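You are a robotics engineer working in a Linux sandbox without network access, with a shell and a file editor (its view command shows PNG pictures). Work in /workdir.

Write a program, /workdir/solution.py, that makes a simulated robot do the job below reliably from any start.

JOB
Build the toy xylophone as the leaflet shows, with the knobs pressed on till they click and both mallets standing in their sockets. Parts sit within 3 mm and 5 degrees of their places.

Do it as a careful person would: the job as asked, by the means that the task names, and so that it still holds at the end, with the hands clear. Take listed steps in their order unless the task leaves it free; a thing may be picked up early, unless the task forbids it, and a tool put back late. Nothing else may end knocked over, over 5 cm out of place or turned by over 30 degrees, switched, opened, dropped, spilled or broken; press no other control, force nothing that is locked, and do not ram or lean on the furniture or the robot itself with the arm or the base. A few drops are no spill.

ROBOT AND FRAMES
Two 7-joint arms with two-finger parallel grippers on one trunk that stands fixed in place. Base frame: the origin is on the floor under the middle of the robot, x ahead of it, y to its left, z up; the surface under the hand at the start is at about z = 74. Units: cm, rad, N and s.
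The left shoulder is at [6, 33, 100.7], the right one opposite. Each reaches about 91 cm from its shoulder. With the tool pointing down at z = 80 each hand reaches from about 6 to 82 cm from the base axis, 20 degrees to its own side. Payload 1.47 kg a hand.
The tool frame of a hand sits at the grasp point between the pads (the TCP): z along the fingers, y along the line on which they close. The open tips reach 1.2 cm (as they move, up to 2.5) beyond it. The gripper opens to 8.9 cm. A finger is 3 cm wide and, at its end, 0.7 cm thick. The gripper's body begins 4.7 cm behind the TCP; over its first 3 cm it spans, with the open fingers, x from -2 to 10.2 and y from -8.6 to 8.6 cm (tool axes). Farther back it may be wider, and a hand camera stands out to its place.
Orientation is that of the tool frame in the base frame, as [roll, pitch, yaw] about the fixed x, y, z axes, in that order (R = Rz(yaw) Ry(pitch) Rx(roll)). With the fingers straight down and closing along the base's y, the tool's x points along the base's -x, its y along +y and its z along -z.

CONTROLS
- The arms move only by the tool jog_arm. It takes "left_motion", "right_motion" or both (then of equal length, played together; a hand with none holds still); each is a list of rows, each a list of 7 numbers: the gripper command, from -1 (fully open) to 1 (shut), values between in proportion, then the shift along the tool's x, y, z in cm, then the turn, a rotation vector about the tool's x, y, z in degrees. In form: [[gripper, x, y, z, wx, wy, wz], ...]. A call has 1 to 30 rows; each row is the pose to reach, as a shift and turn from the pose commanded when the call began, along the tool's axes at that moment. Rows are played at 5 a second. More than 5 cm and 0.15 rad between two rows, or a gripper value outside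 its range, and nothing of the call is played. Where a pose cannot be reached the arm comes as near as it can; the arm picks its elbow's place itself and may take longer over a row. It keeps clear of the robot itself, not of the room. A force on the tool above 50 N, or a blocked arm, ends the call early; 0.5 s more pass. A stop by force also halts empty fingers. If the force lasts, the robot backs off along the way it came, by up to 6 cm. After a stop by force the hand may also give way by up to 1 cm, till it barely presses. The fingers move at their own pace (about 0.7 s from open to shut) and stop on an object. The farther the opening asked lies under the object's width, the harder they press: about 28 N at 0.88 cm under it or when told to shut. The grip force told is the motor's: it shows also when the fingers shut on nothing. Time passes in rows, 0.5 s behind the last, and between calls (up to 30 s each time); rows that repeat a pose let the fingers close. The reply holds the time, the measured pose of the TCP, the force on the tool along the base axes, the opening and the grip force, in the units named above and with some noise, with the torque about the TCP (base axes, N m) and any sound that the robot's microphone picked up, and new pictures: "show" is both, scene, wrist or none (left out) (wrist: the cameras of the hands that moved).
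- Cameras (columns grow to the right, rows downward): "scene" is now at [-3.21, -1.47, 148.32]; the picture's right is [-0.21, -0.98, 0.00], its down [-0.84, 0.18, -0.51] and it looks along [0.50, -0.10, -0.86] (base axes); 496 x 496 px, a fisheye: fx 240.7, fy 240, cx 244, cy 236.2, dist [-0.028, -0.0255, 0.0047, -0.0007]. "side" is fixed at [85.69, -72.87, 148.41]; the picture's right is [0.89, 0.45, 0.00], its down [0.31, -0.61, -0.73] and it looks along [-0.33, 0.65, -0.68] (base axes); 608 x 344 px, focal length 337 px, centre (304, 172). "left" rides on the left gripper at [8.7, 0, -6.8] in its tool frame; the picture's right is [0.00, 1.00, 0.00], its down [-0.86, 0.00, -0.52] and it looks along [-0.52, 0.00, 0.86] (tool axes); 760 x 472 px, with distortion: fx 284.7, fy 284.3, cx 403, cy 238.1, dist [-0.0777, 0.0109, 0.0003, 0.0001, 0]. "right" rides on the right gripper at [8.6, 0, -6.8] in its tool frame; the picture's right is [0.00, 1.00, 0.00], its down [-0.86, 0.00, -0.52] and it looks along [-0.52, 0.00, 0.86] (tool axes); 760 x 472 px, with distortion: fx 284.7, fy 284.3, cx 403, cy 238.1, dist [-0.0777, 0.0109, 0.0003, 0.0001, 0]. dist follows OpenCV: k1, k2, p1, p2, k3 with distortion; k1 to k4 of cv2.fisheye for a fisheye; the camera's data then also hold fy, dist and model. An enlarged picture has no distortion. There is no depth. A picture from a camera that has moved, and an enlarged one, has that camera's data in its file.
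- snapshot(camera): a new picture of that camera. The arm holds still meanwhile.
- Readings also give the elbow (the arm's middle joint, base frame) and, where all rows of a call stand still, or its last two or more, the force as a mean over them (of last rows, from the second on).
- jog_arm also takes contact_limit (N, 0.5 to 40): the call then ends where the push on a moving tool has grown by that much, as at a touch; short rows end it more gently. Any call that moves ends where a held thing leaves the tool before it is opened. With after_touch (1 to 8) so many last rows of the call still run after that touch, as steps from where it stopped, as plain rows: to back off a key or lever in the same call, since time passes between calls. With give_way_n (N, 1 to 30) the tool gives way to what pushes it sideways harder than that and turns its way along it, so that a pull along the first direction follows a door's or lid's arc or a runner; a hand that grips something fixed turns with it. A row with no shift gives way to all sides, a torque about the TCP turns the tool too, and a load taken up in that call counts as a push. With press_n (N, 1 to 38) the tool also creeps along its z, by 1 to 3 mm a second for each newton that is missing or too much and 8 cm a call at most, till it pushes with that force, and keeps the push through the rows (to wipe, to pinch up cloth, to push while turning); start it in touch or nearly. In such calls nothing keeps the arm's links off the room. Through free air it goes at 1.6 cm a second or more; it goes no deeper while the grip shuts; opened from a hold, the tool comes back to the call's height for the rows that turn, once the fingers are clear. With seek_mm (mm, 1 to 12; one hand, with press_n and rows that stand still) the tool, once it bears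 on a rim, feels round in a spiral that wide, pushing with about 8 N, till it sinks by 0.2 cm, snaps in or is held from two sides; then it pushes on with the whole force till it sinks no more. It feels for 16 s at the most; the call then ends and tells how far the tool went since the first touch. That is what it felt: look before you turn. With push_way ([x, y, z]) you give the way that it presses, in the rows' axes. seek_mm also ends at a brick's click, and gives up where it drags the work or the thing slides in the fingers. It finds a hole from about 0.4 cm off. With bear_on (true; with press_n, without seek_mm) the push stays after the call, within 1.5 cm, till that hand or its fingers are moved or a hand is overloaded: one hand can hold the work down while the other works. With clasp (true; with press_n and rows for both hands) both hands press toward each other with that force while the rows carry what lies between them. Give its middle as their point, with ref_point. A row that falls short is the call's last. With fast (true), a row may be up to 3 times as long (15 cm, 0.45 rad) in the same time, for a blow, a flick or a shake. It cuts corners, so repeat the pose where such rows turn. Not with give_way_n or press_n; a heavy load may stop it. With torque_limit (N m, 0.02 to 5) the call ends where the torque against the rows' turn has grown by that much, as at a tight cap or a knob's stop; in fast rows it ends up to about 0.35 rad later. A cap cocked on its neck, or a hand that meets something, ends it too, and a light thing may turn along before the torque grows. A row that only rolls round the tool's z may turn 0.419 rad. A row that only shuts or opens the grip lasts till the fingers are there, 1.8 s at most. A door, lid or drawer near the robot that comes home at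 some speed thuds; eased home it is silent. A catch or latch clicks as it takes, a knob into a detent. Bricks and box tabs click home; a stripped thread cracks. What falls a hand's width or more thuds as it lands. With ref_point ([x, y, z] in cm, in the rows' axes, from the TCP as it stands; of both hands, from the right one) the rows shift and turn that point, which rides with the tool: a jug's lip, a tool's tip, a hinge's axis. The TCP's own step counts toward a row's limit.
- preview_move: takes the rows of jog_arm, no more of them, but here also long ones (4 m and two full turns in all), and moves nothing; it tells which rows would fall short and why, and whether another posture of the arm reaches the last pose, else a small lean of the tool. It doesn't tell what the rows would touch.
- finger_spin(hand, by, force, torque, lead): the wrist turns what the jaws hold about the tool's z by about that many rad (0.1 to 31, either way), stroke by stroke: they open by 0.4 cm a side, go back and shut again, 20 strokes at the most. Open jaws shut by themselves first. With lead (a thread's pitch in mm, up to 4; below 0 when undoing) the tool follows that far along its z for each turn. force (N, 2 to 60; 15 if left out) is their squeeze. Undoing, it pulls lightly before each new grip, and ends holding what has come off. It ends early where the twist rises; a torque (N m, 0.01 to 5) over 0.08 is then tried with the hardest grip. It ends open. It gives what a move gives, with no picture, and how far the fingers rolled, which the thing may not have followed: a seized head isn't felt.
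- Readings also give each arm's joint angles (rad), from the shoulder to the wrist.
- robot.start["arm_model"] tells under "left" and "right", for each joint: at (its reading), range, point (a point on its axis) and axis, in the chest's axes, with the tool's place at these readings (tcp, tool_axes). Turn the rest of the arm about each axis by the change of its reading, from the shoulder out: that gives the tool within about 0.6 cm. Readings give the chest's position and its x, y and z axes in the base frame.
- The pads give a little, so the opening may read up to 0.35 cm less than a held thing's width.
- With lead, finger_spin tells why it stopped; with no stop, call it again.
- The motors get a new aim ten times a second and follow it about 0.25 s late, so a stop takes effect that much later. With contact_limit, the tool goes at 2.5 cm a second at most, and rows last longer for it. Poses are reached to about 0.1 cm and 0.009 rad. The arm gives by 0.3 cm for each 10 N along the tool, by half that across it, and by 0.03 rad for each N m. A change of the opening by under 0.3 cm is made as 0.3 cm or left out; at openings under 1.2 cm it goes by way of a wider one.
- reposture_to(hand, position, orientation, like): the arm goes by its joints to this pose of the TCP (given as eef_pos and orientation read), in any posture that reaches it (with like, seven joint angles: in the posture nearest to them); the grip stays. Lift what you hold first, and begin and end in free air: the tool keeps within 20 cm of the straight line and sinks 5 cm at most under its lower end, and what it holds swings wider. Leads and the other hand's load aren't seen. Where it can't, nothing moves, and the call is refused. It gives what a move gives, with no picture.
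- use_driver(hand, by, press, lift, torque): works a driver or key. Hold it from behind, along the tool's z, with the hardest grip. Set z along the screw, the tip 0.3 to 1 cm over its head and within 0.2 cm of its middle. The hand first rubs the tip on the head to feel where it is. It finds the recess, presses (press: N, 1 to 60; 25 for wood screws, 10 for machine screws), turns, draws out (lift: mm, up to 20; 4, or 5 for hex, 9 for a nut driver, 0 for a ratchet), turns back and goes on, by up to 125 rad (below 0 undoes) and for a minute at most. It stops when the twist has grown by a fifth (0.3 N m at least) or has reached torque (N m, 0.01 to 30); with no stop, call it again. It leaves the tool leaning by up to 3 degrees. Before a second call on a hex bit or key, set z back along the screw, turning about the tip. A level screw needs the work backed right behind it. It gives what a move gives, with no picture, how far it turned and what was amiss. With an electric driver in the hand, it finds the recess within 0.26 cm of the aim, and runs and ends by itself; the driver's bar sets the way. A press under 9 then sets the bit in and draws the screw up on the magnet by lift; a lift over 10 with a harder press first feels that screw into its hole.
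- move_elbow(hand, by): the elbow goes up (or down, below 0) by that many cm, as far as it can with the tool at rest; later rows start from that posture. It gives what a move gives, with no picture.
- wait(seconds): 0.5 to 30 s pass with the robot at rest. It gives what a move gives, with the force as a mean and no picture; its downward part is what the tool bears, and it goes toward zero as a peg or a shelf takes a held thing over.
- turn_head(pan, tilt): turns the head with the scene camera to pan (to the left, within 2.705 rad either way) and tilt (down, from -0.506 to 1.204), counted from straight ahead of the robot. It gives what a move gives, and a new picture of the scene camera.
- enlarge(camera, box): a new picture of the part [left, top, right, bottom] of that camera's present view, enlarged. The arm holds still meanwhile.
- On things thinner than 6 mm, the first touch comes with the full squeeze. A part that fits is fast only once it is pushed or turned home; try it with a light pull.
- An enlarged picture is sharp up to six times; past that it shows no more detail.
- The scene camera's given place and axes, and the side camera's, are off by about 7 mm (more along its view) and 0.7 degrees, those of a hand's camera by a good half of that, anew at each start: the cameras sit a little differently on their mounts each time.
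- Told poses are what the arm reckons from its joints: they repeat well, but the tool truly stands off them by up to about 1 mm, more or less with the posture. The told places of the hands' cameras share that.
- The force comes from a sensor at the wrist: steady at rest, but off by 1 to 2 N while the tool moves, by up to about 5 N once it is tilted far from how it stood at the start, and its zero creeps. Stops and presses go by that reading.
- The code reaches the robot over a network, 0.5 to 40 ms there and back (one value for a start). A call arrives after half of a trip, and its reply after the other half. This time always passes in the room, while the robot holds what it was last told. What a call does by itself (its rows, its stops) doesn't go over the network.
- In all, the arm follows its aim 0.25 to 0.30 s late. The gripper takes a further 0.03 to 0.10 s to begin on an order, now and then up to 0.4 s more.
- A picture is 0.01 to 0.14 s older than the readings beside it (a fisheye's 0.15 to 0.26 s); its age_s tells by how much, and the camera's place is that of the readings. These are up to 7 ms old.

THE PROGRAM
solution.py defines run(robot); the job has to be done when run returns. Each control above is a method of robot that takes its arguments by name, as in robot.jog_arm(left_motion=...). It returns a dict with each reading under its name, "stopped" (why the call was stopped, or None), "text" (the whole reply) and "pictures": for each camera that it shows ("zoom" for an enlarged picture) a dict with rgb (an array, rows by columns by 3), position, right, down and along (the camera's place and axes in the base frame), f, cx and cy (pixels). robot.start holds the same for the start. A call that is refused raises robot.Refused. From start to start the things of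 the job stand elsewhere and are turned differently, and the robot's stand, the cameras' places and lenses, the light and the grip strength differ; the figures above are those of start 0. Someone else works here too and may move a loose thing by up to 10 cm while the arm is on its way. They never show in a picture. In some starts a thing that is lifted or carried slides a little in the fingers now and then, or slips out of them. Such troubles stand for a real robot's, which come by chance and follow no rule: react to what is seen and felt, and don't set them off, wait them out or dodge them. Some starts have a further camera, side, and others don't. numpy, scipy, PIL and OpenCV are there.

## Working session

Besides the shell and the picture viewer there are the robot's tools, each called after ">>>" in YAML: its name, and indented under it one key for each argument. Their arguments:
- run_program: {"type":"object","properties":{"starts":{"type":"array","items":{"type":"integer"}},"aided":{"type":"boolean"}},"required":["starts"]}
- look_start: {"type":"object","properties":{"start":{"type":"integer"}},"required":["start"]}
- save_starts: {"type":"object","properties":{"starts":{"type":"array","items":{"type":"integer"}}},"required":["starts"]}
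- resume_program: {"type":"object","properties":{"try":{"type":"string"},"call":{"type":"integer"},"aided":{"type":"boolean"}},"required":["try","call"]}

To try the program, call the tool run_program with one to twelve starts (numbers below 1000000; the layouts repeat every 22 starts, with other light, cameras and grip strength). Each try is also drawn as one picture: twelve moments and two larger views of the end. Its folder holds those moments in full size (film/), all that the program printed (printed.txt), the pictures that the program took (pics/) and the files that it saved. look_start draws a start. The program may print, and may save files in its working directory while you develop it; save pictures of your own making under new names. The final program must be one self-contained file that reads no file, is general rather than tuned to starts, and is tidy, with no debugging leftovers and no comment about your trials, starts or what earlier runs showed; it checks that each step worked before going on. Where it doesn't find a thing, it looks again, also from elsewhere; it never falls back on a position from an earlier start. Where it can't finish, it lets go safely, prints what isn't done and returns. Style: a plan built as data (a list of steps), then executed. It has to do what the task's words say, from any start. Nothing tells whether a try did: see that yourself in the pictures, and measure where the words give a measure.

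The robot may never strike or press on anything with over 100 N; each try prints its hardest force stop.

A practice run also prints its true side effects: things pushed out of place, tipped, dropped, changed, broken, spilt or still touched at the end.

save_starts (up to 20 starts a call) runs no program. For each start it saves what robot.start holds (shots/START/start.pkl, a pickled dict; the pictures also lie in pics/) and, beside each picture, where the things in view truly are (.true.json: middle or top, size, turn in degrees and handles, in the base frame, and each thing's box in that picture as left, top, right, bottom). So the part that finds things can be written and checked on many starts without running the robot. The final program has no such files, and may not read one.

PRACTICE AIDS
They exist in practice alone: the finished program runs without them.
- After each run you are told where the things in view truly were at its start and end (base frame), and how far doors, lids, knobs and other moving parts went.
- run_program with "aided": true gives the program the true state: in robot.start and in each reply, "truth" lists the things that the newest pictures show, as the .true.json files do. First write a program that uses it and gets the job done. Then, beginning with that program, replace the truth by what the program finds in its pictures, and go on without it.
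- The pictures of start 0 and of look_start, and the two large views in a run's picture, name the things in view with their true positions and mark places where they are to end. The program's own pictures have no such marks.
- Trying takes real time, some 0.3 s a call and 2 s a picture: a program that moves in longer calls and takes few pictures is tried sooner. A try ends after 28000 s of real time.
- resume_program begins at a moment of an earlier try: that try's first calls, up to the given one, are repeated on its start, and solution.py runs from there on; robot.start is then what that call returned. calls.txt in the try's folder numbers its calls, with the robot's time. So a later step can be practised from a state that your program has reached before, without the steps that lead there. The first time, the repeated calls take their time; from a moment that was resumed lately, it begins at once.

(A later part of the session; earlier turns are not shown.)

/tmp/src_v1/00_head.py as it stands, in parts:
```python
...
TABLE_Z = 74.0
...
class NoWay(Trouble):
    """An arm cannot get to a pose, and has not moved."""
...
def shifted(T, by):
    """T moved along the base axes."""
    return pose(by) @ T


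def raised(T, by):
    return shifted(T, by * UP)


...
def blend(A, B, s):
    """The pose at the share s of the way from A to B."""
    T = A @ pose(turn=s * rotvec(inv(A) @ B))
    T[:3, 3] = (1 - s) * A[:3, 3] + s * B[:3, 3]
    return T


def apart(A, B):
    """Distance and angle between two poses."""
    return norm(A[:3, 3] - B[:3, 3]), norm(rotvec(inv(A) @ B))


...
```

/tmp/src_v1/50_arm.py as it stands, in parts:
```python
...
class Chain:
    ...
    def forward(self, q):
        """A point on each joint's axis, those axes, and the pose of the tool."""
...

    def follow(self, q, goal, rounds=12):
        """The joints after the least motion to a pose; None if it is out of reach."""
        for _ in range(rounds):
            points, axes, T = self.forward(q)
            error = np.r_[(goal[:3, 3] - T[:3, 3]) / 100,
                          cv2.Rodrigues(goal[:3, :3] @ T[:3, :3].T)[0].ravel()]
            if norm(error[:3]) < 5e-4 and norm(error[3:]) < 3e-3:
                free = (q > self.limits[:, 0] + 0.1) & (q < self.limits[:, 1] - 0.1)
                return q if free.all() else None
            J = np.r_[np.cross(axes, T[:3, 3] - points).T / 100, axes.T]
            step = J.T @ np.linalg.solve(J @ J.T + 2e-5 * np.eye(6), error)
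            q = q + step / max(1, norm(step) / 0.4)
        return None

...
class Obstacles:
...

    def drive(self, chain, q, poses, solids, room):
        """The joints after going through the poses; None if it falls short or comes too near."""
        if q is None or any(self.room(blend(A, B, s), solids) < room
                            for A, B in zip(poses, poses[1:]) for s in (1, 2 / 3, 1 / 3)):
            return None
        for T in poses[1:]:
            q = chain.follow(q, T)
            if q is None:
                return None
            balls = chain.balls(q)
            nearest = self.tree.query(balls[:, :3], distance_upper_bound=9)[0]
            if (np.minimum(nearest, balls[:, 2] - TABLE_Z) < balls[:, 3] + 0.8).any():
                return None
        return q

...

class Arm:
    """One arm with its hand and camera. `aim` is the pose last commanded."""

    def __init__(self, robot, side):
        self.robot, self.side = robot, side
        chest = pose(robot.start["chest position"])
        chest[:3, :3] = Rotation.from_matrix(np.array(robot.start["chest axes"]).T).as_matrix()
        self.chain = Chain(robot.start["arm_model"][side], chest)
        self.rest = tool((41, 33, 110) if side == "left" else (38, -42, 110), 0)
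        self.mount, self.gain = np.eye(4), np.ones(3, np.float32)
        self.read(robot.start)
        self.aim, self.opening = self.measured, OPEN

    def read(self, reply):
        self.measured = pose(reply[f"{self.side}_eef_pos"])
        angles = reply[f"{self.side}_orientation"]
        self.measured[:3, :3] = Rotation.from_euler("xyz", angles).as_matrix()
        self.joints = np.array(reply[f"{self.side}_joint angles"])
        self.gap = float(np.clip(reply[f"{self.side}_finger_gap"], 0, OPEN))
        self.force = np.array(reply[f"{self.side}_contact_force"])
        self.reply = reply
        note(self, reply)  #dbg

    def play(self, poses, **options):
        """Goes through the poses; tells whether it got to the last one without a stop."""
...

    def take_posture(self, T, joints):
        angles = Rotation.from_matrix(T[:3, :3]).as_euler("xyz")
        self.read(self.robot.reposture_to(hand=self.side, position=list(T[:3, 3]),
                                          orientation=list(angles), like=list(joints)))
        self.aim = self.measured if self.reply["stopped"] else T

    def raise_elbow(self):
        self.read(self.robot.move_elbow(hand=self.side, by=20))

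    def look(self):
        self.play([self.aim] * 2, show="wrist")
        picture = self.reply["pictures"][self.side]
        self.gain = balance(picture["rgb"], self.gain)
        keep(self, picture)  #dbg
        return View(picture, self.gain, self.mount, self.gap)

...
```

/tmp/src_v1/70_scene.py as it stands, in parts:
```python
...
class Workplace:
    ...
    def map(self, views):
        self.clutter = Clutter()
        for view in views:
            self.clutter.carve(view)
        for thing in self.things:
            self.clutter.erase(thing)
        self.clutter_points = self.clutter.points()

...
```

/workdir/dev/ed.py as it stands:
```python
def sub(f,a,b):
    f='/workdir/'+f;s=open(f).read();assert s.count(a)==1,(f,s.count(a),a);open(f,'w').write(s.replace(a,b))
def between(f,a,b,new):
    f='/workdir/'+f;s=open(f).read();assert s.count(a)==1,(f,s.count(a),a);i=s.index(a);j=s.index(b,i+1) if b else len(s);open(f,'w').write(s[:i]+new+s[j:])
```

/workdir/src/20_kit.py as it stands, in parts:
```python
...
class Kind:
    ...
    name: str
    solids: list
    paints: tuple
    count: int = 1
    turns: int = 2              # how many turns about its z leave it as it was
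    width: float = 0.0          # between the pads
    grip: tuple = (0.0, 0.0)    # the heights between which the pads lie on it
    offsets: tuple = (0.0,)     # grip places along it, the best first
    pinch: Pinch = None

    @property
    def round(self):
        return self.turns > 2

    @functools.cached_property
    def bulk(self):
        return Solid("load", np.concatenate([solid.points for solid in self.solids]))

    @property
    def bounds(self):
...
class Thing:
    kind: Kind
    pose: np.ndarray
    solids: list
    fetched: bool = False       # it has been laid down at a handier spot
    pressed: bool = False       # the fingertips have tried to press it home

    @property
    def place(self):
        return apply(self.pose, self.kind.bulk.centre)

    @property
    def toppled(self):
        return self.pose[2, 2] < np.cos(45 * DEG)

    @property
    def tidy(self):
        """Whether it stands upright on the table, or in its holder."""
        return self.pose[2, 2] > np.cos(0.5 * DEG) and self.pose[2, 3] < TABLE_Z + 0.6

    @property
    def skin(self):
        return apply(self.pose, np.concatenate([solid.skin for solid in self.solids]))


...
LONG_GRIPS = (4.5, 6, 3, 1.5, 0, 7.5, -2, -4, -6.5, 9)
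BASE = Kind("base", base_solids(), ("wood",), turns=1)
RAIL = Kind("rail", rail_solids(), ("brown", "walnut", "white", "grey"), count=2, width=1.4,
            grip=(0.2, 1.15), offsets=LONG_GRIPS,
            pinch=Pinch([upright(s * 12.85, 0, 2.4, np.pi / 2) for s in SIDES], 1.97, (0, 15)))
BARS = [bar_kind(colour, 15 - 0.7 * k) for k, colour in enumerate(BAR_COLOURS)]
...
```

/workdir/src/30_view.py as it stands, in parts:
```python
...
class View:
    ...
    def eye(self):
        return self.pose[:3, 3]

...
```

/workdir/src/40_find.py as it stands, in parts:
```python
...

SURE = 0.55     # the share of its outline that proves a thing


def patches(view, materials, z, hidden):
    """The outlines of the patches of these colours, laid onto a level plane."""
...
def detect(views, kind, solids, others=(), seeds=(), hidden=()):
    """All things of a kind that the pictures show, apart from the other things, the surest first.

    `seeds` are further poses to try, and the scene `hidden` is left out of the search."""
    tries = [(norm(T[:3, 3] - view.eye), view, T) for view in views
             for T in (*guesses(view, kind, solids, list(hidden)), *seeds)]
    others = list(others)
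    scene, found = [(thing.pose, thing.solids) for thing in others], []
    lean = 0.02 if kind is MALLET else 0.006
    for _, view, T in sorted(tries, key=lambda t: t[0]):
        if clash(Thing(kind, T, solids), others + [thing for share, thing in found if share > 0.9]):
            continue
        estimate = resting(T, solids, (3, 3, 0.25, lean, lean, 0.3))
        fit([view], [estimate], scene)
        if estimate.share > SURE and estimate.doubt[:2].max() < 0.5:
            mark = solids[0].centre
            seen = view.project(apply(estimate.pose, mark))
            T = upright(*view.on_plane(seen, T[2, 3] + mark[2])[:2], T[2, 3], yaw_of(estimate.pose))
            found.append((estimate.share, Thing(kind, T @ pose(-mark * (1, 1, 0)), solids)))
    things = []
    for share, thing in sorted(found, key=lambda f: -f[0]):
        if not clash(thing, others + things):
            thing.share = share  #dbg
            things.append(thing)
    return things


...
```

View /workdir/start0/pics/000_side.png

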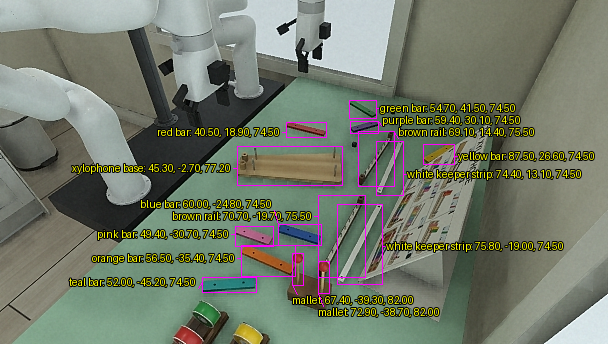

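```bash
cd /workdir && cat dev/load.py dev/viz.py; ls runs/013_start14; grep -n "TROUBLE\|left the tool" runs/013_*/log.txt | cut -c1-170 | head -70
```

```text
import pickle,sys,glob,time,json
sys.path.insert(0,'/workdir/dev');from mont import mont
OFFLINE=1
exec(compile(''.join(open(f).read() for f in sorted(glob.glob('/workdir/src/*.py'))+['/workdir/dev/hooks.py']),'solution','exec'))
np.set_printoptions(precision=2,suppress=True,linewidth=200)
def overlay(v,items,scene=(),reach=3,S=3,crop=True,lines=False):
    im=cv2.resize(np.clip(v.rgb,0,255).astype(np.uint8),None,fx=S,fy=S,interpolation=cv2.INTER_CUBIC);allp=[]
    for T,sol in items:
        sc=list(scene)+[i for i in items if i[1] is not sol or i[0] is not T]
        for p in clear_outline(v,T,sol,sc,3.0 if len(sol)<5 else 5.0)[1]: cv2.circle(im,tuple(((p+.5)*S).astype(int)),1,(255,255,255),-1);allp.append(p)
        m=match(v,T,sol,sc,reach)
        for p,e,n in zip(v.project(apply(T,m.points)),m.errors(T),m.normals):
            q=((p+.5)*S).astype(int);cv2.line(im,tuple(q),tuple((q-n*e*S*5).astype(int)),(255,0,0),1);cv2.circle(im,tuple(q),1,(0,0,255),-1)
    if crop and allp:
        a=np.maximum(0,(np.min(allp,0)-15)*S).astype(int);b=((np.max(allp,0)+15)*S).astype(int);im=im[a[1]:b[1],a[0]:b[0]]
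    return im
def labelim(v):
    return np.array(list(COLOURS.values())+[(255,0,255)],np.uint8)[v.labels]
calls.txt
film
film.png
log.pkl
log.txt
pics
printed.txt
solution.py
runs/013_start0/log.txt:27:[179|c80|s26] TROUBLE the fingers do not hold the red bar
runs/013_start0/log.txt:55:[331|c157|s48] TROUBLE the left arm finds no clear way
runs/013_start1/log.txt:9:[114|c46|s18] TROUBLE the base is not where it was
runs/013_start1/log.txt:126:[532|c286|s85] TROUBLE the keeper strip does not sit right
runs/013_start10/log.txt:56:[279|c136|s41] TROUBLE the fingers met something beside the green bar
runs/013_start10/log.txt:85:[450|c219|s64] TROUBLE the fingers do not hold the blue bar
runs/013_start10/log.txt:131:[671|c331|s96] TROUBLE the keeper strip does not sit right
runs/013_start10/log.txt:145:[752|c374|s112] TROUBLE the keeper strip does not sit right
runs/013_start10/log.txt:157:[833|c416|s127] TROUBLE the keeper strip does not sit right
runs/013_start10/log.txt:221:[1080|c544|s162] TROUBLE the knob does not sit right
runs/013_start10/log.txt:242:[1171|c595|s180] TROUBLE the knob does not go into its seat
runs/013_start10/log.txt:248:[1248|c632|s192]   ! left stopped in row 12 (left hand): the held thing left the tool; the commanded pose is now the measured one ['heard: th
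runs/013_start10/log.txt:249:[1248|c632|s192] TROUBLE the left arm was stopped: stopped in row 12 (left hand): the held thing left the tool; the commanded pose is now the
runs/013_start10/log.txt:253:[1303|c659|s203] TROUBLE the knob is not where it was
runs/013_start10/log.txt:257:[1359|c685|s214] TROUBLE the knob is not where it was
runs/013_start14/log.txt:69:[303|c157|s47]   ! right stopped in row 5 (right hand): the held thing left the tool; the commanded pose is now the measured one [] [-0.4 -0.1
runs/013_start14/log.txt:70:[304|c158|s48] TROUBLE the fingers do not hold the teal bar
runs/013_start14/log.txt:86:[407|c211|s65]   ! right stopped in row 9 (right hand): the held thing left the tool; the commanded pose is now the measured one [] [0.1 0.3 0
runs/013_start14/log.txt:87:[407|c211|s65] TROUBLE the right arm was stopped: stopped in row 9 (right hand): the held thing left the tool; the commanded pose is now the m
runs/013_start14/log.txt:89:[453|c235|s75] TROUBLE no blue bar was found within reach
runs/013_start14/log.txt:91:[499|c257|s85] TROUBLE no blue bar was found within reach
runs/013_start14/log.txt:93:[544|c279|s95] TROUBLE no blue bar was found within reach
runs/013_start14/log.txt:95:[592|c301|s105] TROUBLE no blue bar was found within reach
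runs/013_start16/log.txt:103:[437|c224|s64] TROUBLE no pink bar was found within reach
runs/013_start16/log.txt:105:[482|c246|s74] TROUBLE no pink bar was found within reach
runs/013_start16/log.txt:128:[626|c313|s95] TROUBLE the base is not where it was
runs/013_start16/log.txt:137:[711|c352|s109] TROUBLE the base is not where it was
runs/013_start16/log.txt:146:[795|c391|s123] TROUBLE the base is not where it was
runs/013_start16/log.txt:153:[877|c428|s136] TROUBLE the base is not where it was
runs/013_start16/log.txt:160:[961|c465|s149] TROUBLE the base is not where it was
runs/013_start17/log.txt:118:[446|c246|s72] TROUBLE the keeper strip does not sit right
runs/013_start17/log.txt:123:[511|c276|s83] TROUBLE the fingers do not hold the keeper strip
runs/013_start17/log.txt:128:[575|c307|s94] TROUBLE the fingers do not hold the keeper strip
runs/013_start17/log.txt:133:[641|c338|s105] TROUBLE the fingers do not hold the keeper strip
runs/013_start17/log.txt:138:[707|c369|s116] TROUBLE the fingers do not hold the keeper strip
runs/013_start19/log.txt:56:[240|c123|s39] TROUBLE the orange bar does not go into its seat
runs/013_start19/log.txt:140:[557|c300|s90] TROUBLE the keeper strip does not sit right
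runs/013_start19/log.txt:152:[635|c340|s105] TROUBLE the keeper strip does not sit right
runs/013_start19/log.txt:219:[897|c473|s141] TROUBLE the knob does not sit right
runs/013_start19/log.txt:242:[989|c526|s160] TROUBLE the knob does not go into its seat
runs/013_start19/log.txt:263:[1084|c580|s178] TROUBLE the knob does not go into its seat
runs/013_start19/log.txt:289:[1197|c640|s197] TROUBLE the knob does not sit right
runs/013_start19/log.txt:305:[1286|c684|s212] TROUBLE the knob does not sit right
runs/013_start2/log.txt:120:[495|c256|s73] TROUBLE the keeper strip does not sit right
runs/013_start2/log.txt:132:[576|c297|s88] TROUBLE the keeper strip does not sit right
runs/013_start2/log.txt:144:[659|c340|s103] TROUBLE the keeper strip does not sit right
runs/013_start2/log.txt:158:[744|c384|s119] TROUBLE the keeper strip does not sit right
runs/013_start2/log.txt:175:[835|c433|s136] TROUBLE the keeper strip does not sit right
runs/013_start21/log.txt:118:[492|c257|s72] TROUBLE the keeper strip does not sit right
runs/013_start6/log.txt:120:[491|c263|s72]   ! right stopped in row 5 (right hand): the held thing left the tool; the commanded pose is now the measured one [] [-0.2  0.2
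runs/013_start6/log.txt:121:[492|c264|s73] TROUBLE the fingers do not hold the keeper strip
runs/013_start6/log.txt:128:[562|c299|s86] TROUBLE the base is not where it was
runs/013_start7/log.txt:100:[391|c207|s61] TROUBLE the left arm finds no clear way
runs/013_start9/log.txt:111:[469|c245|s68]   ! left stopped in row 5 (left hand): the held thing left the tool; the commanded pose is now the measured one [] [ 0.1  0.  -
runs/013_start9/log.txt:112:[470|c246|s69] TROUBLE the fingers do not hold the keeper strip
runs/013_start9/log.txt:124:[555|c288|s84] TROUBLE the keeper strip does not sit right
runs/013_start9/log.txt:129:[617|c318|s95] TROUBLE the fingers do not hold the keeper strip
runs/013_start9/log.txt:134:[682|c349|s106] TROUBLE the fingers do not hold the keeper strip
runs/013_start9/log.txt:139:[749|c380|s117] TROUBLE the fingers do not hold the keeper strip
```

```bash
cd /workdir && sed -n 46,57p runs/013_start0/log.txt | cut -c1-200; sed -n 92,104p runs/013_start7/log.txt | cut -c1-200; tail -5 runs/013_start14/log.txt | cut -c1-200; grep -c elbow runs/013_*/log.txt; for s in 2 10 16 17 19; do tail -2 runs/013_start$s/printed.txt | cut -c1-150; done; sed -n 150,160p runs/013_start0/calls.txt | cut -c1-200
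```

```text
[284|c136|s45]    misfit 0.07 height 2.28
[287|c138|s45]  lower 0.0 [-0.1 -0.1 -0.1]
[290|c141|s46]  seated 0.78 [ 0.05  0.    0.15  0.26 -1.46 -0.03] base 0.86 [ 0.01 -0.01  0.04  0.05 -0.09  0.02]
[296|c143|s46] MOVE yellow bar l c8 p39 o-1 r-13 k-12 87,27 LAY >65,12
[308|c146|s47]  at pick 0.91 [ 0.09 -0.01  0.02  0.02  0.04 -0.09] [0.01 0.02]
[313|c149|s47]  gap 2.48 [-0.1 -0.8  0.2]
[316|c151|s48]  held 0.86 [ 0.01  0.02 -0.   -0.02  0.02  6.59] loose 0.89 [ 0.04  0.07 -0.08 -1.99  0.06  6.51] true [ 0.02  0.02 -0.03] t1
[331|c157|s48]   ! left  ['left hand out of reach, approached as far as the arm can: row 1'] [-0.8 -0.6  0.2]
[331|c157|s48] elbow [ 3.02 -0.83 -2.81  1.48  0.57  1.02 -1.74]
[331|c157|s48] TROUBLE the left arm finds no clear way
[385|c183|s58] stock [] []
[385|c183|s58] MOVE yellow bar l c6 p0 o-0 65,12 >50,-0
[360|c193|s58]  lower 0.0 [-0.1  0.1  0.2]
[363|c196|s59]  seated 0.76 [-0.04  0.01  0.09 -0.05 -1.19  0.04] base 0.73 [ 0.    0.04 -0.   -0.09  0.04  0.03]
[368|c198|s59] MOVE purple bar l c5 p0 o0 r10 78,39 LAY >30,12
[382|c201|s60]  at pick 0.86 [-0.02  0.02 -0.05 -0.05 -0.02 -0.1 ] [0.01 0.02]
[387|c204|s60]  gap 2.47 [ 0.3 -0.6  0.3]
[390|c206|s61]  held 0.46 [ 0.01  0.07 -0.    0.01 -0.01 -0.79] loose 0.79 [-0.09  0.12 -0.25  0.78  1.06 -0.15] true [ 0.03 -0.12 -0.07] t0
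[391|c207|s61]   ! left  ['left hand out of reach, approached as far as the arm can: row 1'] [ 0.1 -0.7  0. ]
[391|c207|s61] elbow [-0.12  0.89  0.06  1.16 -0.08  0.91 -1.44]
[391|c207|s61] TROUBLE the left arm finds no clear way
[393|c208|s61]   ! left  ['left hand out of reach, approached as far as the arm can: row 1'] [ 0.1 -0.6  0. ]
[393|c208|s61] elbow [-0.12  0.89  0.06  1.16 -0.08  0.91 -1.44]
[499|c257|s85] TROUBLE no blue bar was found within reach
[544|c279|s95] stock ['blue bar'] []
[544|c279|s95] TROUBLE no blue bar was found within reach
[592|c301|s105] stock ['blue bar'] []
[592|c301|s105] TROUBLE no blue bar was found within reach
runs/013_start0/log.txt:1
runs/013_start1/log.txt:0
runs/013_start10/log.txt:0
runs/013_start14/log.txt:0
runs/013_start16/log.txt:0
runs/013_start17/log.txt:0
runs/013_start19/log.txt:0
runs/013_start2/log.txt:0
runs/013_start21/log.txt:1
runs/013_start6/log.txt:1
runs/013_start7/log.txt:2
runs/013_start9/log.txt:0
[835] the keeper strip does not sit right
Stopped: the keeper strip does not sit right. Not fitted: keeper strip, knob, mallet
[1359] the knob is not where it was
Stopped: the knob is not where it was. Not fitted: knob, mallet
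[961] the base is not where it was
Stopped: the base is not where it was. Not fitted: keeper strip, knob, mallet
[707] the fingers do not hold the keeper strip
Stopped: the fingers do not hold the keeper strip. Not fitted: keeper strip, knob, mallet
[1286] the knob does not sit right
Stopped: the knob does not sit right. Not fitted: knob, mallet
150 314.9 s jog_arm
151 315.8 s jog_arm
152 323.2 s jog_arm
153 324.9 s jog_arm
154 327.1 s jog_arm
155 328.2 s jog_arm
156 329.4 s jog_arm
157 331.0 s move_elbow
158 332.3 s jog_arm
159 333.8 s jog_arm
160 338.9 s jog_arm
```

```bash
cd /workdir && cat > /tmp/e.py <<'EOF'
exec(open('/workdir/dev/ed.py').read())
f='src/50_arm.py'
sub(f,'''    def follow(self, q, goal, rounds=12):
        """The joints after the least motion to a pose; None if it is out of reach."""
        for _ in range(rounds):''','''    def follow(self, q, goal, margin=0.1):
        """The joints after the least motion to a pose; None if it is out of reach."""
        for _ in range(12):''')
sub(f,'''                free = (q > self.limits[:, 0] + 0.1) & (q < self.limits[:, 1] - 0.1)''','''                free = (q > self.limits[:, 0] + margin) & (q < self.limits[:, 1] - margin)''')
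between(f,'''    def drive(self, chain''','''class Arm:''','''    def spare(self, chain, q):
        """How far the links of an arm stay from the obstacles and the table."""
        balls = chain.balls(q)
        nearest = self.tree.query(balls[:, :3], distance_upper_bound=9)[0]
        return (np.minimum(nearest, balls[:, 2] - TABLE_Z) - balls[:, 3]).min()

    def drive(self, chain, q, poses, solids, room, care=1.0):
        """The joints after going through the poses; None if it falls short or comes too near."""
        if q is None or any(self.room(blend(A, B, s), solids) < room
                            for A, B in zip(poses, poses[1:]) for s in (1, 2 / 3, 1 / 3)):
            return None
        for T in poses[1:]:
            q = chain.follow(q, T, 0.1 * care)
            if q is None or self.spare(chain, q) < 0.8 * care:
                return None
        return q

    def route(self, chain, q, A, B, solids, care=1.0):
        """Rows that lead clear from A to B, and the joints at their end, or None for both.

        With less care, the margins to the obstacles and to the joints' ends are narrower."""
        room = min(self.room(A, solids), self.room(B, solids)) - 0.1
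        room = np.clip(room, 0.3 * care - 0.25, 0.6 * care + 0.3)
        top = max(A[2, 3], B[2, 3])
        ways = [[raised(A, up * (A[2, 3] < 100)), raised(B, up * (B[2, 3] < 100))] for up in (3, 9)]
        for z in (top + up for up in (0, 6, 12, 20) if top + up < 116):
            a, b = raised(A, z - A[2, 3]), raised(B, z - B[2, 3])
            middle = chain.line(a, b)
            middle = middle[len(middle) // 2]
            ways += [[a, b], [a, shifted(middle, (44 - middle[0, 3], -0.3 * middle[1, 3], 0)), b]]
        for way in [[]] * bool(apart(A, B)[0] < 4) + ways:
            stops = [A, *map(chain.drawn_in, way), B]
            poses = [A] + [row for a, b in zip(stops, stops[1:]) for row in chain.line(a, b) + [b]]
            end = self.drive(chain, q, poses, solids, room, care)
            if end is not None:
                return poses[1:], end
        return None, None

    def reach(self, chain, q, A, B, solids):
        return None if q is None else self.route(chain, q, A, B, solids)[1]

    def can_swing(self, chain, q, end, solids):
        """Whether an arm can go by its joints from one posture to another."""
        least = min(self.spare(chain, q), 0.5) - 0.2
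        return all(self.spare(chain, p) > least and self.room(chain.forward(p)[2], solids) > 0.5
                   for p in np.linspace(q, end, 40)[1:])


''')
between(f,'''    def take_posture(self''','''    def look(self):''','''    def take_posture(self, T, joints):
        angles = Rotation.from_matrix(T[:3, :3]).as_euler("xyz")
        try:
            self.read(self.robot.reposture_to(hand=self.side, position=list(T[:3, 3]),
                                              orientation=list(angles), like=list(joints)))
        except self.robot.Refused as refusal:
            raise NoWay(f"the {self.side} arm cannot change its posture: {refusal}") from None
        self.aim = self.measured if self.reply["stopped"] else T

''')
sub(f,'''        self.mount, self.gain = np.eye(4), np.ones(3, np.float32)
''','''        self.mount, self.gain, self.clicks = np.eye(4), np.ones(3, np.float32), 0
''')
sub(f,'''        self.reply = reply
''','''        self.reply = reply
        self.clicks += any(line.startswith("heard") and ("snap" in line or "click" in line)
                           for line in reply["text"].splitlines())
''')
f='src/20_kit.py'
sub(f,'''    pinch: Pinch = None

''','''    pinch: Pinch = None
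    proof: float = 0.55         # the share of its outline that has to be seen

''')
sub(f,'''("wood",), turns=1)''','''("wood",), turns=1, proof=0.45)''')
sub(f,'''    pressed: bool = False       # the fingertips have tried to press it home
''','')
sub(f,'1.97, (0, 15)))','1.97, (15, 30)))')
f='src/40_find.py'
sub(f,'''SURE = 0.55     # the share of its outline that proves a thing


''','')
sub(f,'estimate.share > SURE','estimate.share > kind.proof')
EOF
python3 /tmp/e.py; grep -n "heard" runs/013_*/log.txt | cut -c1-220 | awk -F'heard' '{print $2}' | cut -c1-80 | sort | uniq -c | sort -rn | head
```

```text
      1 : thud'] [-0.5 -0.3 -0.4]
      1 : snap'] [1.4 2.9 0.8]
      1 : snap'] [-2.9 -1.4 -1.3]
      1 : snap'] [-2.3 -0.6  1.4]
      1 : snap'] [-0.6 -1.2 -1.1]
      1 : snap'] [ 0.5  1.  -0.4]
      1 : snap'] [ 0.2 -0.4  1.1]
```

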